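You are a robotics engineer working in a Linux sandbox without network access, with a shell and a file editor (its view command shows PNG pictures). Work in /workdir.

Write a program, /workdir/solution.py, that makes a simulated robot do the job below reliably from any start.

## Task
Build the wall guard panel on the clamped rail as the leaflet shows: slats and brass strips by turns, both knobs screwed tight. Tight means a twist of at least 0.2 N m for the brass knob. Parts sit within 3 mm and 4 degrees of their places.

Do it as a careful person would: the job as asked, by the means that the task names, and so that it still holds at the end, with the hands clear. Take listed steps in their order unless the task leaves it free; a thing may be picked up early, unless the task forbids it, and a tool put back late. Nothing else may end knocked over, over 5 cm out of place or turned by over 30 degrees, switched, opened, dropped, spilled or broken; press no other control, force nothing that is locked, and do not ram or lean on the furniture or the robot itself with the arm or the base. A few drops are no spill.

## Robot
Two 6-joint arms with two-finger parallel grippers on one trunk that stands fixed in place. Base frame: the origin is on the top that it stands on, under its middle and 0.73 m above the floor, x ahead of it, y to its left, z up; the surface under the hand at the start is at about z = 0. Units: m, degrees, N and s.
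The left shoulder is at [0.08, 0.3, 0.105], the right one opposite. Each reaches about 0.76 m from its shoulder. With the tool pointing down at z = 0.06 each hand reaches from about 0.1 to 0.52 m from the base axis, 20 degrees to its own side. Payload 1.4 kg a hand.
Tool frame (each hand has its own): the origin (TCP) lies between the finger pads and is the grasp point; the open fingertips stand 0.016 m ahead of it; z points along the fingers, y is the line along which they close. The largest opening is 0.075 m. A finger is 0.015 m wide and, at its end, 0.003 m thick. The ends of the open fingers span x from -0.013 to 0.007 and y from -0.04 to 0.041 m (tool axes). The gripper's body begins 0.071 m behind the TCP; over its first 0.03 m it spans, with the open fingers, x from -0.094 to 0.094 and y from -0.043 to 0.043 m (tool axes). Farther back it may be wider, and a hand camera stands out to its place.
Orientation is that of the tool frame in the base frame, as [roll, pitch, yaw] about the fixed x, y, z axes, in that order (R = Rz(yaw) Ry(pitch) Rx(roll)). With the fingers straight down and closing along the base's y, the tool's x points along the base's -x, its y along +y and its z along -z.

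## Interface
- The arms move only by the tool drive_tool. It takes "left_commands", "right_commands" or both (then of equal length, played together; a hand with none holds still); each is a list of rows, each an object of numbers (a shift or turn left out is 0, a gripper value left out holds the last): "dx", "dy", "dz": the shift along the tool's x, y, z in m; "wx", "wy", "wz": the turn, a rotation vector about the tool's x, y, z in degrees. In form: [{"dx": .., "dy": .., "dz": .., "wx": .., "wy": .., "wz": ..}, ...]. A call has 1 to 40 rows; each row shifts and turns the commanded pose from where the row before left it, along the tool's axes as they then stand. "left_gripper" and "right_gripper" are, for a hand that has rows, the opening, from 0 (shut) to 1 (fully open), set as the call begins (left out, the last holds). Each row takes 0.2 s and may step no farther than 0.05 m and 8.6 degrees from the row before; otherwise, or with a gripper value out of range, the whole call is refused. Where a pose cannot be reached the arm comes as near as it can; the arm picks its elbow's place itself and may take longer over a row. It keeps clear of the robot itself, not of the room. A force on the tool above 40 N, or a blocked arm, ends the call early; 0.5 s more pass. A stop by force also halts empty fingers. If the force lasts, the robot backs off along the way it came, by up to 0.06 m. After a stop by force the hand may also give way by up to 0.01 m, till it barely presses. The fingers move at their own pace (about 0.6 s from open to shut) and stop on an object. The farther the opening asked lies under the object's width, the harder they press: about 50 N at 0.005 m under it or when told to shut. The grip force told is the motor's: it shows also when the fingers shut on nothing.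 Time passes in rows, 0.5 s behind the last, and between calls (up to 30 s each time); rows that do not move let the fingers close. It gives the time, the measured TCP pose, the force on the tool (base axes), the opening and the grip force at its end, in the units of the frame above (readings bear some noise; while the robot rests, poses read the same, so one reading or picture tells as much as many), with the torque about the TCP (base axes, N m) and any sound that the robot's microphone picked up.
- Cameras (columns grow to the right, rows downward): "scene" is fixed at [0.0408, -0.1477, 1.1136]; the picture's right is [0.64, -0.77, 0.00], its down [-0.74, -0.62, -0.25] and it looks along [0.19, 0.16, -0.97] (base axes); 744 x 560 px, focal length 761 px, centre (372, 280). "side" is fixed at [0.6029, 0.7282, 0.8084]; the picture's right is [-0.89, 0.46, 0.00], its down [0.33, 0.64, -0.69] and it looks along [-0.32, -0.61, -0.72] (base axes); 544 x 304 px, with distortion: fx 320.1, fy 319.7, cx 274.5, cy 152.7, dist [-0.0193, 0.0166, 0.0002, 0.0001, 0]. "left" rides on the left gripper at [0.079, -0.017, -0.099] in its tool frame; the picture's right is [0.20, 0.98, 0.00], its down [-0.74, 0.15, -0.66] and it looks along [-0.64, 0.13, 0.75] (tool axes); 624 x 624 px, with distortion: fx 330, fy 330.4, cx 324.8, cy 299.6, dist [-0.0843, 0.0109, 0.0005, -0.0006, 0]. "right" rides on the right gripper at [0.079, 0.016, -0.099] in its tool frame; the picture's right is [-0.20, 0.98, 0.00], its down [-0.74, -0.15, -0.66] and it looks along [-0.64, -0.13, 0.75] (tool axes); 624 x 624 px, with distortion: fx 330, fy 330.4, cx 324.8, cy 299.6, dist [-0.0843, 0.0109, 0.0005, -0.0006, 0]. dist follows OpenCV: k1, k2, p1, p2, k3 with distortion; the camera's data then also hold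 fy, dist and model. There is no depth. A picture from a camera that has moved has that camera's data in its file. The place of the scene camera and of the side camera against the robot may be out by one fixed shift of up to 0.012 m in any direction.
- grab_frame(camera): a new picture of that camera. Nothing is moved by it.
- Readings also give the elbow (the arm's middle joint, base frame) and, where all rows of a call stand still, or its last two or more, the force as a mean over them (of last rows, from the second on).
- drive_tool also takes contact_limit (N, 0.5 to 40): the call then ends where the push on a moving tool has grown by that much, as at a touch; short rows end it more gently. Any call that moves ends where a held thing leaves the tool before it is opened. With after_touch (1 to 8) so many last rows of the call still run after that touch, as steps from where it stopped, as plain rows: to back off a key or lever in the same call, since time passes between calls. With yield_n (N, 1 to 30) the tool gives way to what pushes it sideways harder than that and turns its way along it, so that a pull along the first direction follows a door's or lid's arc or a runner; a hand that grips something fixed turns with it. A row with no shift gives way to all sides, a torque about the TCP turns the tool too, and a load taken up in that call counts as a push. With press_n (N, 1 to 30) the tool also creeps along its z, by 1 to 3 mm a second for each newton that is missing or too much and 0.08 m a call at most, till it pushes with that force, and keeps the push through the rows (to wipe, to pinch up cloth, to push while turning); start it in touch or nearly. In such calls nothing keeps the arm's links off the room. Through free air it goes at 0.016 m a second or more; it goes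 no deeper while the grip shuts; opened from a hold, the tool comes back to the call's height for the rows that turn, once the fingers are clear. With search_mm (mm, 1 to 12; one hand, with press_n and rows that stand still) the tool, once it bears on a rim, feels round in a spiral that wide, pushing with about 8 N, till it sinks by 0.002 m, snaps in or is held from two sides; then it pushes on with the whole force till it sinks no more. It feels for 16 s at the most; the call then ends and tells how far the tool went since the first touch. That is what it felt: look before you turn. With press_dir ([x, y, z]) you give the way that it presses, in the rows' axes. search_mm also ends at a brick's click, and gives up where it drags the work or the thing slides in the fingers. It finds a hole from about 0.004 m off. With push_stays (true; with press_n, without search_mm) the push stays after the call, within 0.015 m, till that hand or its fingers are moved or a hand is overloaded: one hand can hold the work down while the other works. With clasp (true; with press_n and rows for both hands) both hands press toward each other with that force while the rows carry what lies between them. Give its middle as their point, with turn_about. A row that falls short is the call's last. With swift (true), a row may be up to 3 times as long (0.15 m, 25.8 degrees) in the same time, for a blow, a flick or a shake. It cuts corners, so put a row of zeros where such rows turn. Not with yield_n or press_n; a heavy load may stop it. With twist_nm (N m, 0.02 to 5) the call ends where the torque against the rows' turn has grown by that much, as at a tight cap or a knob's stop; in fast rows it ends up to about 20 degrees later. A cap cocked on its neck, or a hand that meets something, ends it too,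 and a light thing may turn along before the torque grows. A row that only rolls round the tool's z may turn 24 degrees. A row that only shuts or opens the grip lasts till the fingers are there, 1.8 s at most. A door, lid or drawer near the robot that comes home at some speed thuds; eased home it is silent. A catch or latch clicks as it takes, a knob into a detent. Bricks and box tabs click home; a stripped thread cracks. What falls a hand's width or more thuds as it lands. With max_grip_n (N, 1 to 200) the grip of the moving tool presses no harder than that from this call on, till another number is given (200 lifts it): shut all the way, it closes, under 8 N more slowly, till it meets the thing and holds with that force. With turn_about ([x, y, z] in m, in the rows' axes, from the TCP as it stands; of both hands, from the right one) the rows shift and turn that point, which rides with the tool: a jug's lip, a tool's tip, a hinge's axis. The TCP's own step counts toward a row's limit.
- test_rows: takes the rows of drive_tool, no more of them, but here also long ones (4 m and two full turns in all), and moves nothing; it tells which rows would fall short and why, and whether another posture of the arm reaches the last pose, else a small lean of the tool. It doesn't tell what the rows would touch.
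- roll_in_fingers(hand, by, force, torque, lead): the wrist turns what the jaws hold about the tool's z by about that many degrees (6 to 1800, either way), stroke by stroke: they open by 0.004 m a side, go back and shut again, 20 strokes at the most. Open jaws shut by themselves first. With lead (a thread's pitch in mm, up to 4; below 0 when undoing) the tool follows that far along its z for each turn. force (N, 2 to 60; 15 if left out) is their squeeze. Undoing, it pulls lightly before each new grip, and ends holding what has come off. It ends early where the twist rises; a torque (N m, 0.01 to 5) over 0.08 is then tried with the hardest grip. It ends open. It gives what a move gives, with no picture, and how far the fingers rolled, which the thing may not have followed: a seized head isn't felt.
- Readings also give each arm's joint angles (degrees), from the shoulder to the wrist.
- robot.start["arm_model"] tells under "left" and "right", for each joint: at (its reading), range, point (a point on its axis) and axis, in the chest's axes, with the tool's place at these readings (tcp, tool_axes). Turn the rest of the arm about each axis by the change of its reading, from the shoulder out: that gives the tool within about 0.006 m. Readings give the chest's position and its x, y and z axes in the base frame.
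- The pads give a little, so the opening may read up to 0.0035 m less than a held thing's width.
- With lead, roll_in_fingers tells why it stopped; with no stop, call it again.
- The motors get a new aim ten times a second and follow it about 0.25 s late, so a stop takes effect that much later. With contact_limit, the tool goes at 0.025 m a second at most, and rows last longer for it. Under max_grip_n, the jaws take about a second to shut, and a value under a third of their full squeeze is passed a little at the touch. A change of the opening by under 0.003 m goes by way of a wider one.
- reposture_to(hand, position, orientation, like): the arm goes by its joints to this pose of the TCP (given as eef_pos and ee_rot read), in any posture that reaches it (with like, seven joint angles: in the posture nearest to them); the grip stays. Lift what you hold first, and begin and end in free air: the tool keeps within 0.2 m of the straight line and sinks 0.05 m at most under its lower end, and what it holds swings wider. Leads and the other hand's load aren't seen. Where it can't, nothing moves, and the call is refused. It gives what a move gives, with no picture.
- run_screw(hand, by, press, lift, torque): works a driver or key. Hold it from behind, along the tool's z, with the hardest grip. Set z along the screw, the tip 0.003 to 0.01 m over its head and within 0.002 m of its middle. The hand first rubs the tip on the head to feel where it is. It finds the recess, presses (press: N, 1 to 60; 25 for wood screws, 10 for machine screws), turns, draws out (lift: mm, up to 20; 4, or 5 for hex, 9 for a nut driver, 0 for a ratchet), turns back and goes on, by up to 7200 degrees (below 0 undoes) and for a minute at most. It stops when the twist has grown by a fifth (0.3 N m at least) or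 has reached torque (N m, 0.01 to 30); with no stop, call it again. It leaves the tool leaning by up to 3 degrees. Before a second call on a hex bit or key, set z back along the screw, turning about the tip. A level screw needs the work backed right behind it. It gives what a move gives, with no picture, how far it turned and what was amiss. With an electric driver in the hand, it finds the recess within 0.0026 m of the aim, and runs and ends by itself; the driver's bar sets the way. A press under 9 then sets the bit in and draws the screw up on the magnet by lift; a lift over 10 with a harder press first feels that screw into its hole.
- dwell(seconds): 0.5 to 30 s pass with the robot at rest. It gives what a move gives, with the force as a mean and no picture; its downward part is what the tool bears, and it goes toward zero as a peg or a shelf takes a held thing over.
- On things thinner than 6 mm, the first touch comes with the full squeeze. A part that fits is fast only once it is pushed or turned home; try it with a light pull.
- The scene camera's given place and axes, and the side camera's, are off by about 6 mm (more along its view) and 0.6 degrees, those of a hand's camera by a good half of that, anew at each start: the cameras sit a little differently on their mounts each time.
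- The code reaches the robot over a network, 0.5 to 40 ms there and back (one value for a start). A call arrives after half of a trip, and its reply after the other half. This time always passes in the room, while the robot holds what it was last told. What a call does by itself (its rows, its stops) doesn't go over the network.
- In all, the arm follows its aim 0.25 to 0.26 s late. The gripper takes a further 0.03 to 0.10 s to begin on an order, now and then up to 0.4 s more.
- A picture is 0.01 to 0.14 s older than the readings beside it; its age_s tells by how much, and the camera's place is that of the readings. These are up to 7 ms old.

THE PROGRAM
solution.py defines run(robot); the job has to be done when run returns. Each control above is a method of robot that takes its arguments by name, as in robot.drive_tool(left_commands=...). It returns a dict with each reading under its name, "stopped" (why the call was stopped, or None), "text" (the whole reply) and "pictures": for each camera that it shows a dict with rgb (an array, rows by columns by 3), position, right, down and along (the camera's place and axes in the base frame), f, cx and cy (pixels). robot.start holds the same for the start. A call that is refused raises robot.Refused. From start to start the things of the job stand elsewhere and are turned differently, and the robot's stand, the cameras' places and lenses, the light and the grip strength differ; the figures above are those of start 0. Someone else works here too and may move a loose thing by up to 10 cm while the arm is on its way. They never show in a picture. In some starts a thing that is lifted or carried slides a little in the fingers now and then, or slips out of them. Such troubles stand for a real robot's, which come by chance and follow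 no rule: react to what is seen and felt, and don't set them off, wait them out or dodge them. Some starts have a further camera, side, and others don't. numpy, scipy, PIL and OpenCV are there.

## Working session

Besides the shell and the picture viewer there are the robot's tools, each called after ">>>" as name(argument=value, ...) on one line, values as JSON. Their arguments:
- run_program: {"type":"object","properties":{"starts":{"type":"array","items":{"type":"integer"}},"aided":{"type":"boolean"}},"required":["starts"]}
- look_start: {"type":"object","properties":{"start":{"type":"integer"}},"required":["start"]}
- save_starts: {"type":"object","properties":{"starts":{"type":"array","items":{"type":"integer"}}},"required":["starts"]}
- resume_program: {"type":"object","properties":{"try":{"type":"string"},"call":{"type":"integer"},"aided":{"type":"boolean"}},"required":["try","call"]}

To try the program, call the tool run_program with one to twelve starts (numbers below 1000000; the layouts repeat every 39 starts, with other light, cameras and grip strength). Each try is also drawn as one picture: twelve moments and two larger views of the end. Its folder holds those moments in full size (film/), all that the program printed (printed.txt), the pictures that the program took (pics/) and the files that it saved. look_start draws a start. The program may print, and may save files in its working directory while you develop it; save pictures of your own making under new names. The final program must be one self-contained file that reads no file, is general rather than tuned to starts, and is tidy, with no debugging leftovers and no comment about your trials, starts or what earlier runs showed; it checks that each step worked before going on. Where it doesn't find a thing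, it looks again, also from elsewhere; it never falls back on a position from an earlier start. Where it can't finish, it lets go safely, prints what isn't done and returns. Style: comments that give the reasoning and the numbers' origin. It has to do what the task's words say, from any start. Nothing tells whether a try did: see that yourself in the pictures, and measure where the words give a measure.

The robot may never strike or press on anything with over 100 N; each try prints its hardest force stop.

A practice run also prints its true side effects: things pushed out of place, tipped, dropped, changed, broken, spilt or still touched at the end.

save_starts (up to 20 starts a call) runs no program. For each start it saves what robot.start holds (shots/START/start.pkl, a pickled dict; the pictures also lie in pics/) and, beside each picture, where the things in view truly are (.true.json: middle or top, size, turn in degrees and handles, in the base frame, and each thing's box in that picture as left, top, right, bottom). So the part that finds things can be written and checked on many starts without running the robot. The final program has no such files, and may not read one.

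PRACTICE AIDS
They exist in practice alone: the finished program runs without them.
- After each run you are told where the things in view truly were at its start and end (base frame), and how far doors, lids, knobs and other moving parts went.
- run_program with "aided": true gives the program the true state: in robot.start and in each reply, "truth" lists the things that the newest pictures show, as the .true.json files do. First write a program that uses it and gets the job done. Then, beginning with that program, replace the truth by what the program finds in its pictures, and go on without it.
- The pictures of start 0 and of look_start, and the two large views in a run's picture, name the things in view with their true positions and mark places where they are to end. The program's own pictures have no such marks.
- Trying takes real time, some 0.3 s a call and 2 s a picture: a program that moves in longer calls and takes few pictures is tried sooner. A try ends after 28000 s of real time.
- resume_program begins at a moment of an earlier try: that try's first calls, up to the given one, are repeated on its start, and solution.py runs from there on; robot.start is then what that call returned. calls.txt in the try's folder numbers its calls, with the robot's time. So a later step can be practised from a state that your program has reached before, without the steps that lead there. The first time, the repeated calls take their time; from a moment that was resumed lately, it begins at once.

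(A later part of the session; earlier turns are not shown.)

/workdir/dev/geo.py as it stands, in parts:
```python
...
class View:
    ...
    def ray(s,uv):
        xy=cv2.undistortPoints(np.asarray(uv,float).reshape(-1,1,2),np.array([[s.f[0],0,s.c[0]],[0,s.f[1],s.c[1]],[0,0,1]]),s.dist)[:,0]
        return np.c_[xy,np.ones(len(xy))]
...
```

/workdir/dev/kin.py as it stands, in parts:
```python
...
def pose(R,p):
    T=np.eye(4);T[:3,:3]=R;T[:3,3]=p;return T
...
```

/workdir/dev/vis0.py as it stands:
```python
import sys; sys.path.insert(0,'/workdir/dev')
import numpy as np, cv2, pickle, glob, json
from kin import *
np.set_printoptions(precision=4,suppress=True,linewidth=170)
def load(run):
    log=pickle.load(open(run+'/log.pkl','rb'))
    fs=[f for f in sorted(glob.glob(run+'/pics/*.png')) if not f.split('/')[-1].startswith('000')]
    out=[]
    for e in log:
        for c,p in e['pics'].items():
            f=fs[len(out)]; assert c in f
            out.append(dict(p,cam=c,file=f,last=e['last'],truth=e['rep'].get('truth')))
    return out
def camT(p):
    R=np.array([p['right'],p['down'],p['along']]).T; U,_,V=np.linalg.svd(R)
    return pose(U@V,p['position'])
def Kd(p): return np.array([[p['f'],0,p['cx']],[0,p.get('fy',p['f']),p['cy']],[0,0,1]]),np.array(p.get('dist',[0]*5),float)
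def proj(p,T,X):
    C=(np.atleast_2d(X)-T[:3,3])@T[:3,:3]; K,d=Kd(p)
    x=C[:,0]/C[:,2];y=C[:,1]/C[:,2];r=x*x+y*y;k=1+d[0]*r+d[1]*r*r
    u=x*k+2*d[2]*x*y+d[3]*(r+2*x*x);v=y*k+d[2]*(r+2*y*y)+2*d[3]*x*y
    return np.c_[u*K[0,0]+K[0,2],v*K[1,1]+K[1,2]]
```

View /workdir/tmp/a.png

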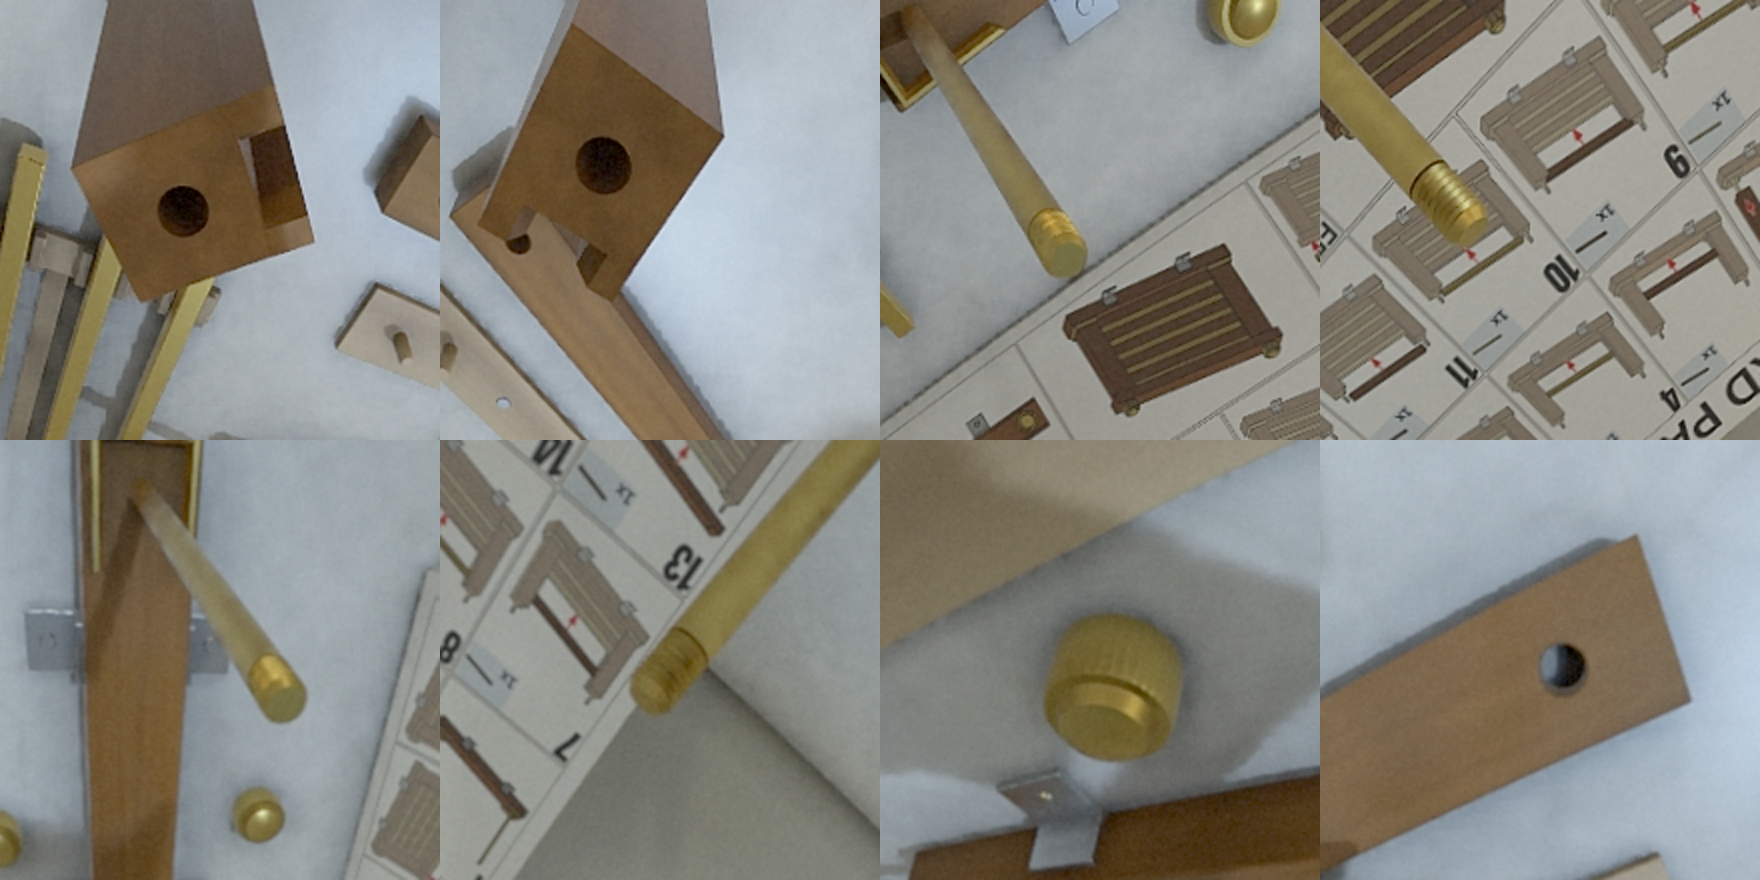

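View /workdir/tmp/b.png

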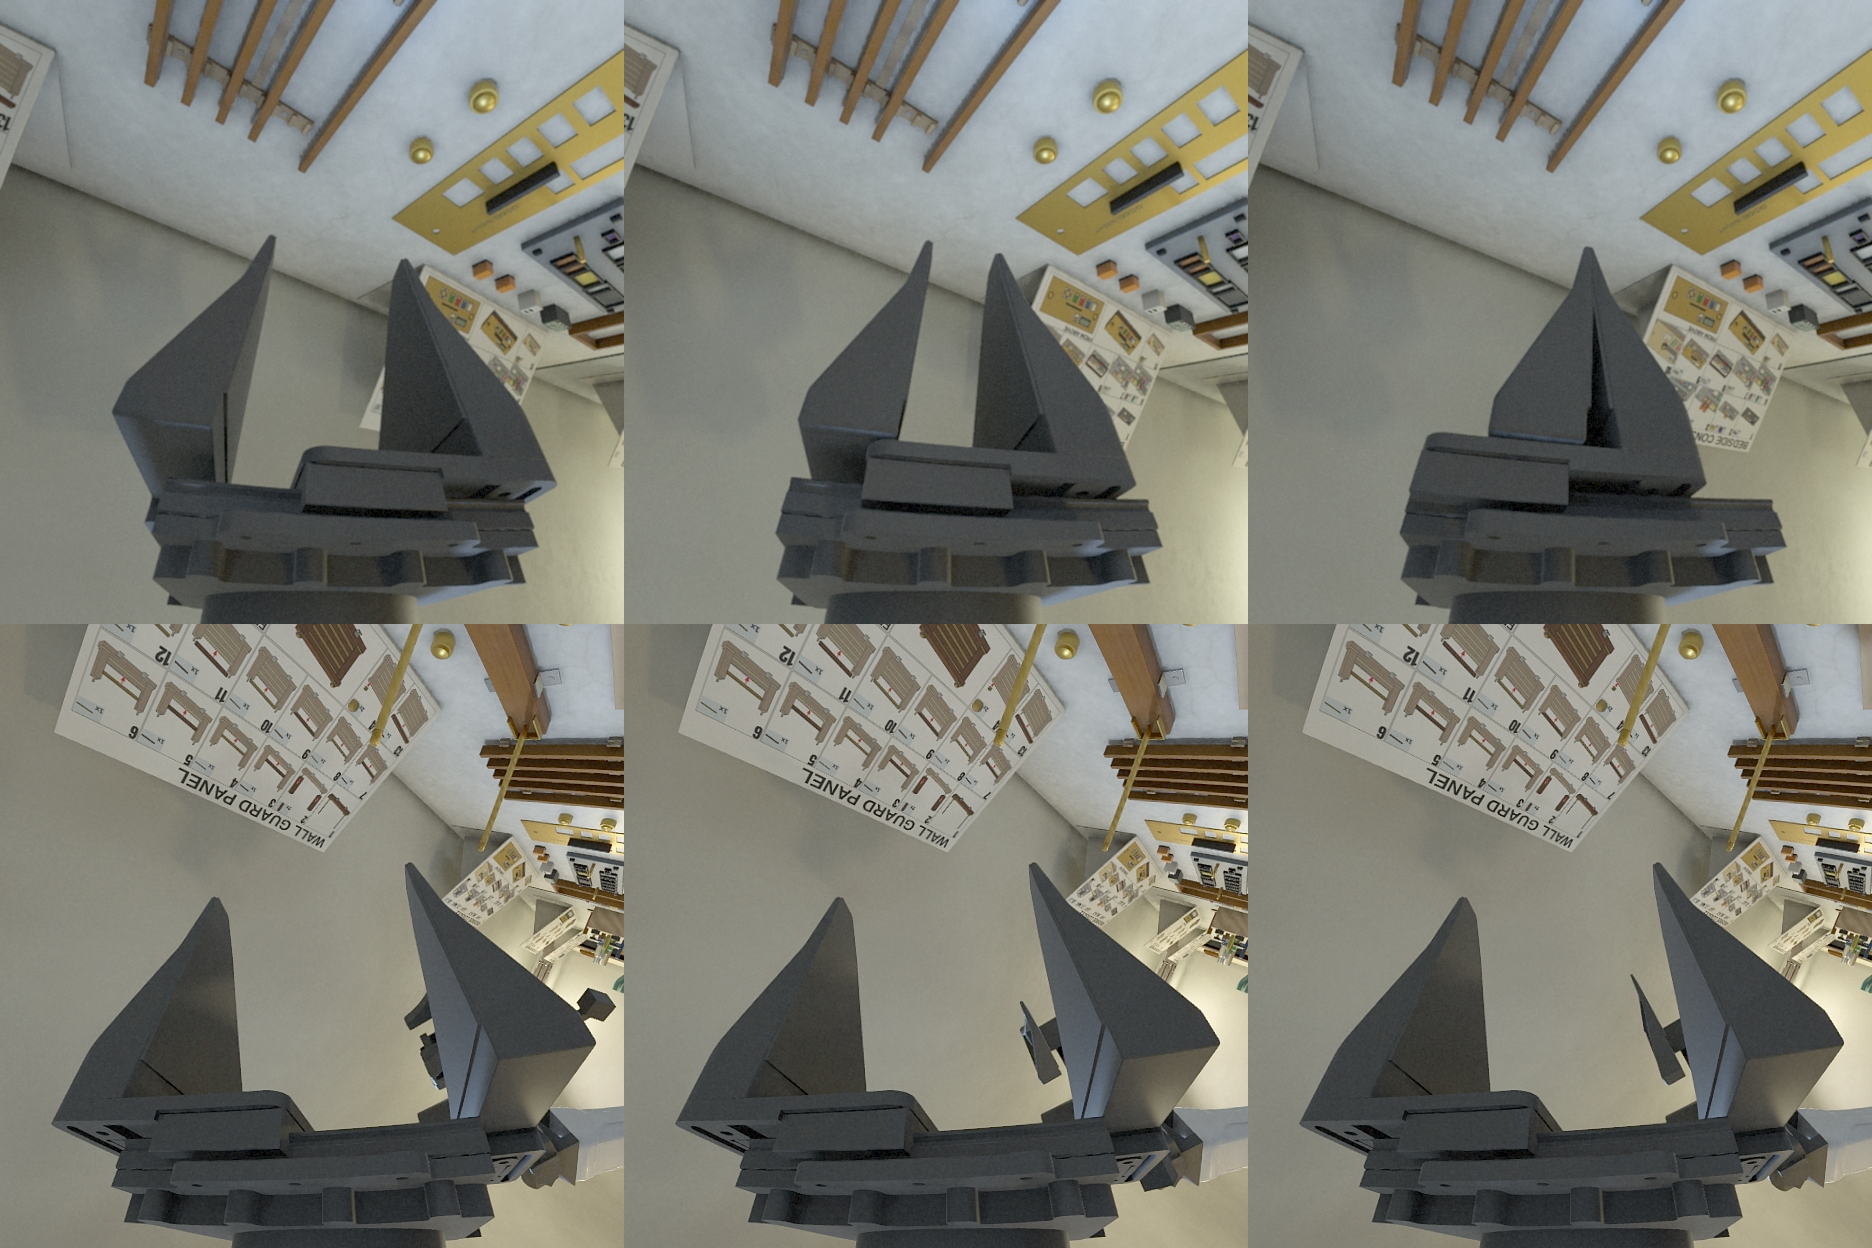

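```bash
cd /workdir/dev; cat > m5.py <<'E'
from m1 import *
np.set_printoptions(precision=1,suppress=True,linewidth=200)
P=load('/workdir/runs/005_start36')
p=P[8]; l=p['last']; Tt=pose(Rot.from_euler('xyz',l['left_ee_rot'],degrees=True).as_matrix(),l['left_eef_pos'])
C=inv(Tt)@camT(p); C[:3,3]+=[-.0064,-.0037,.0024]
v=View(p,cv2.imread(p['file'])[...,::-1],C)
W=[P[i]['last']['left_grip_width'] for i in(8,9,10)]; print(W)
def tri(obs,sg):
    A=np.zeros((3,3));b=np.zeros(3)
    for w,uv in zip(W,obs):
        if uv is None: continue
        d=C[:3,:3]@v.ray([uv])[0];d/=np.linalg.norm(d);o=C[:3,3]-[0,sg*w/2,0];M=np.eye(3)-np.outer(d,d);A+=M;b+=M@o
    return np.linalg.solve(A,b)*1e3
def onpad(uv,w,sg):
    d=C[:3,:3]@v.ray([uv])[0]; return (C[:3,3]+d*(sg*w/2-C[1,3])/d[1])*1e3
for n,o in dict(tip=[(272,236),(304,241),(340,247)],A=[(114,410),(175,422),(242,435)],B=[(125,383),(182,390),(246,400)],C=[(215,428),None,(337,443)],neck=[(245,278),(281,285),(319,292)]).items(): print('L',n,tri(o,-1))
for n,o in dict(tip=[(404,260),(374,254),(341,247)],A=[(554,485),(510,486),(457,483)],B=[(522,405),(481,402),(436,400)],rack=[(305,447),(247,440),(182,433)]).items(): print('R',n,tri(o,1))
for uv in[(400,262),(389,293),(380,450),(410,270),(480,450)]: print(uv,onpad(uv,W[0],1))
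ims=[]
for i in(8,10):
    im=cv2.imread(P[i]['file']); ims.append(cv2.resize(np.clip(im[220:520,130:560].astype(float)*3,0,255).astype('u1'),None,fx=2,fy=2,interpolation=cv2.INTER_CUBIC))
a=np.hstack(ims)
def crop(f,x0,y0,w,h,k): return cv2.resize(np.clip(cv2.imread(f)[y0:y0+h,x0:x0+w]*2.2,0,255).astype('u1'),None,fx=k,fy=k,interpolation=cv2.INTER_CUBIC)
b=np.hstack([crop('/workdir/runs/004_start36/pics/070_left.png',0,40,330,240,2.5),crop('/workdir/runs/004_start36/pics/062_left.png',0,100,358,240,2.5)])
cv2.imwrite('/workdir/tmp/a.png',np.vstack([a,b[:,:1720]]))
E
python3 m5.py
```

```text
[0.05, 0.0252, 0.0]
L tip [10.5 -1.7  6.9]
L A [ 10.2 -23.6 -65.8]
L B [ 10.3 -24.2 -58.9]
L C [  8.3  -4.1 -65.3]
L neck [  3.1  -7.7 -10.9]
R tip [ 9.7 -0.8  8. ]
R A [  7.5  21.9 -71.9]
R B [  9.3  21.1 -52.4]
R rack [  6.4 -35.4 -66. ]
(400, 262) [ 5.1 25.  13.1]
(389, 293) [-9.7 25.  10.8]
(380, 450) [-42.5  25.  -42.3]
(410, 270) [ 9.8 25.   1.3]
(480, 450) [ 14.1  25.  -67.5]
```

View /workdir/tmp/a.png

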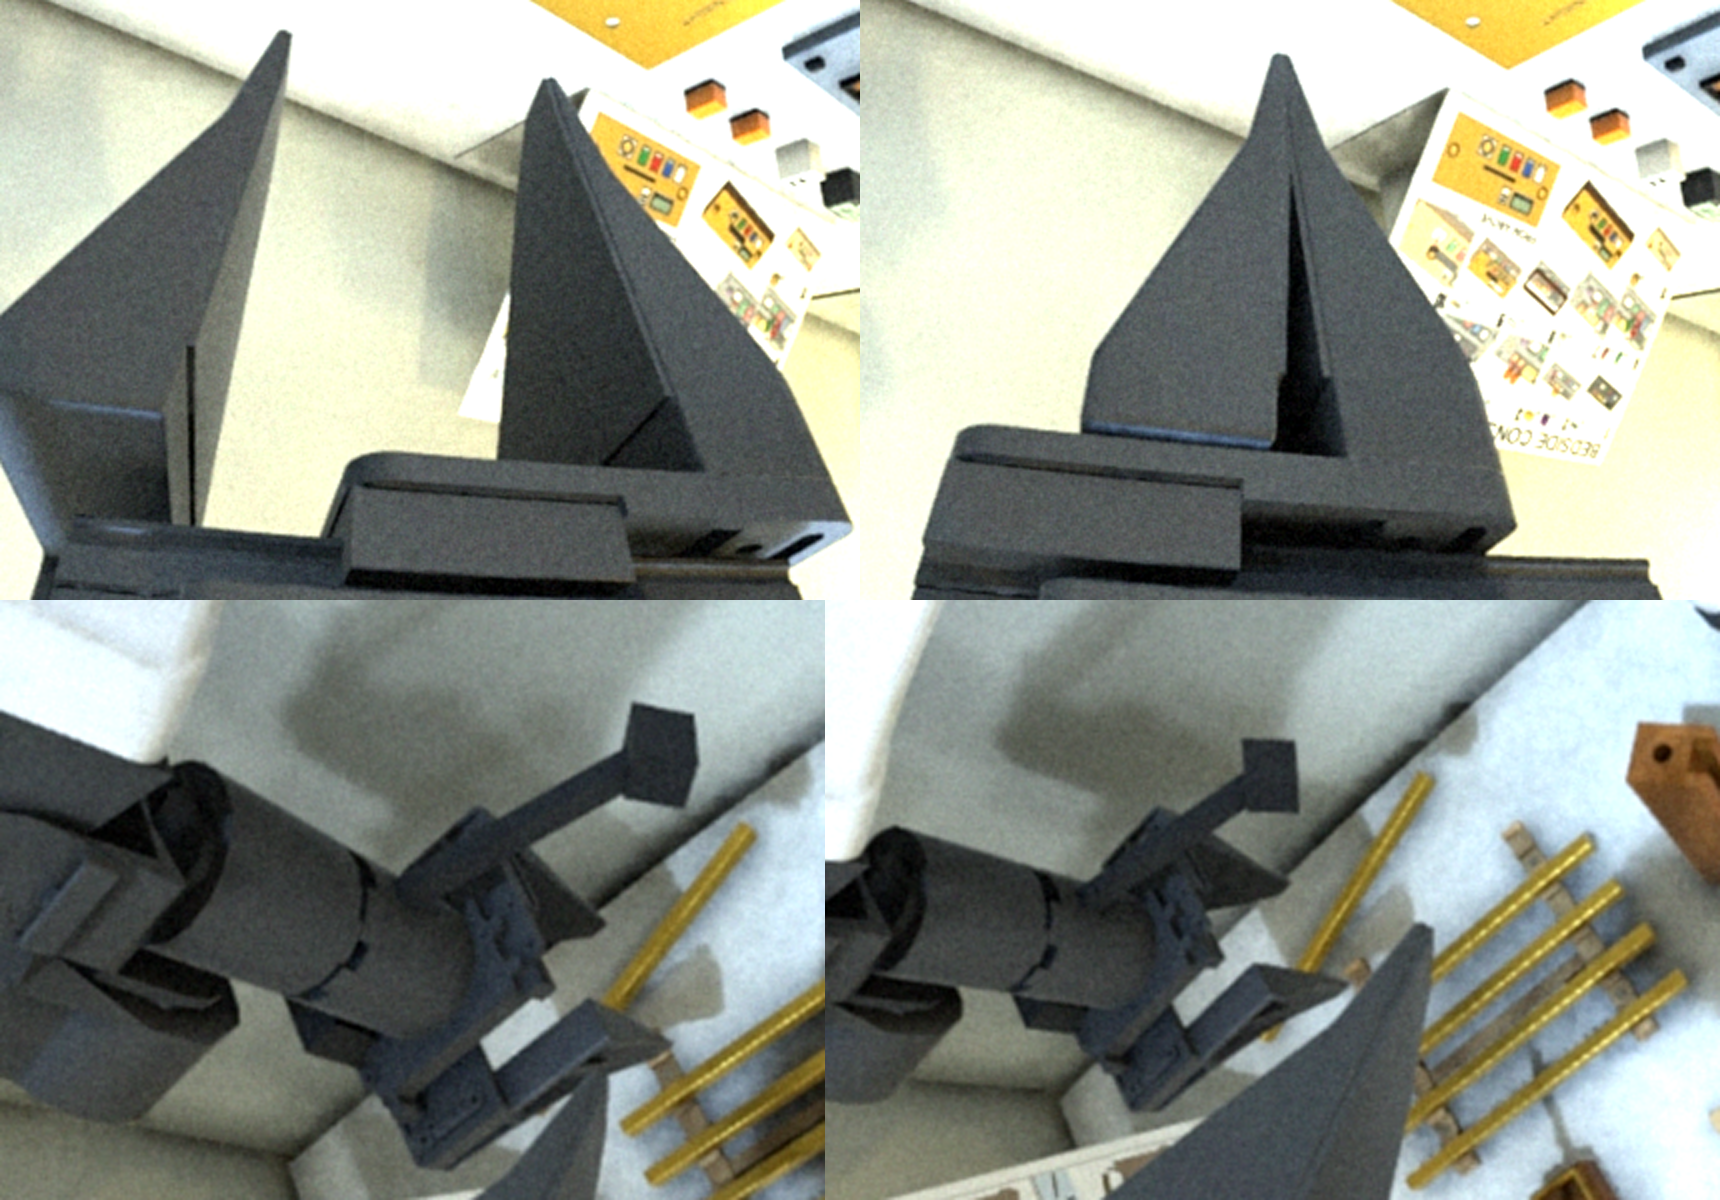

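```bash
cd /workdir; ls -la . dev tmp runs; wc -l dev/*.py
```

```text
.:
total 40
drwxr-xr-x  8 agent agent 4096 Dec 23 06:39 .
drwxr-xr-x 22 root  root  4096 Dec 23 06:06 ..
drwxr-xr-x  3 agent agent 4096 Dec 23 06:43 dev
drwxr-xr-x  2 agent agent 4096 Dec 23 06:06 pics
drwxr-xr-x  6 agent agent 4096 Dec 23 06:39 runs
drwxr-xr-x 42 agent agent 4096 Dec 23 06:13 shots
-rw-r--r--  1 agent agent   65 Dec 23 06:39 solution.py
drwxr-xr-x  3 agent agent 4096 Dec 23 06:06 start0
drwxr-xr-x  2 agent agent 4096 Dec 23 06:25 tmp

dev:
total 68
drwxr-xr-x 3 agent agent 4096 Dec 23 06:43 .
drwxr-xr-x 8 agent agent 4096 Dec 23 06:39 ..
drwxr-xr-x 2 agent agent 4096 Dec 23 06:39 __pycache__
-rw-r--r-- 1 agent agent 1205 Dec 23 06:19 e1.py
-rw-r--r-- 1 agent agent 2583 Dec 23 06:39 e2.py
-rw-r--r-- 1 agent agent 2511 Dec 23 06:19 exp.py
-rw-r--r-- 1 agent agent 8030 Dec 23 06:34 geo.py
-rw-r--r-- 1 agent agent 3717 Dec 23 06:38 kin.py
-rw-r--r-- 1 agent agent 1363 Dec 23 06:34 m1.py
-rw-r--r-- 1 agent agent 5036 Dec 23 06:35 m2.py
-rw-r--r-- 1 agent agent 1407 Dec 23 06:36 m3.py
-rw-r--r-- 1 agent agent 2007 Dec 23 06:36 m4.py
-rw-r--r-- 1 agent agent 1812 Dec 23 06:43 m5.py
-rw-r--r-- 1 agent agent 2682 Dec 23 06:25 sfm.py
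-rw-r--r-- 1 agent agent 1044 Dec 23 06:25 vis0.py

runs:
total 24
drwxr-xr-x 6 agent agent 4096 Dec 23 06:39 .
drwxr-xr-x 8 agent agent 4096 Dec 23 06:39 ..
drwxr-xr-x 4 agent agent 4096 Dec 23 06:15 003_start0
drwxr-xr-x 4 agent agent 4096 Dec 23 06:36 004_start25
drwxr-xr-x 4 agent agent 4096 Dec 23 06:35 004_start36
drwxr-xr-x 4 agent agent 4096 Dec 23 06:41 005_start36

tmp:
total 23380
drwxr-xr-x 2 agent agent    4096 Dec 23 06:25 .
drwxr-xr-x 8 agent agent    4096 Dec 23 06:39 ..
-rw-r--r-- 1 agent agent 2635622 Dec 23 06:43 a.png
-rw-r--r-- 1 agent agent 3387233 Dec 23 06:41 b.png
-rw-r--r-- 1 agent agent 4012986 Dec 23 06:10 c.png
-rw-r--r-- 1 agent agent     458 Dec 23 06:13 list.py
-rw-r--r-- 1 agent agent     633 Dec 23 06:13 list2.py
-rw-r--r-- 1 agent agent    6971 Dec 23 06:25 mask.png
-rw-r--r-- 1 agent agent 3468125 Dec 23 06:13 o0.png
-rw-r--r-- 1 agent agent 3428252 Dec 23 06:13 o1.png
-rw-r--r-- 1 agent agent 3519255 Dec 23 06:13 o2.png
-rw-r--r-- 1 agent agent 3449255 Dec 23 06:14 o3.png
-rw-r--r-- 1 agent agent    1035 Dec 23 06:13 ortho.py
   22 dev/e1.py
   39 dev/e2.py
   49 dev/exp.py
  138 dev/geo.py
   74 dev/kin.py
   23 dev/m1.py
   79 dev/m2.py
   24 dev/m3.py
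   29 dev/m4.py
   25 dev/m5.py
   51 dev/sfm.py
   22 dev/vis0.py
  575 total
```

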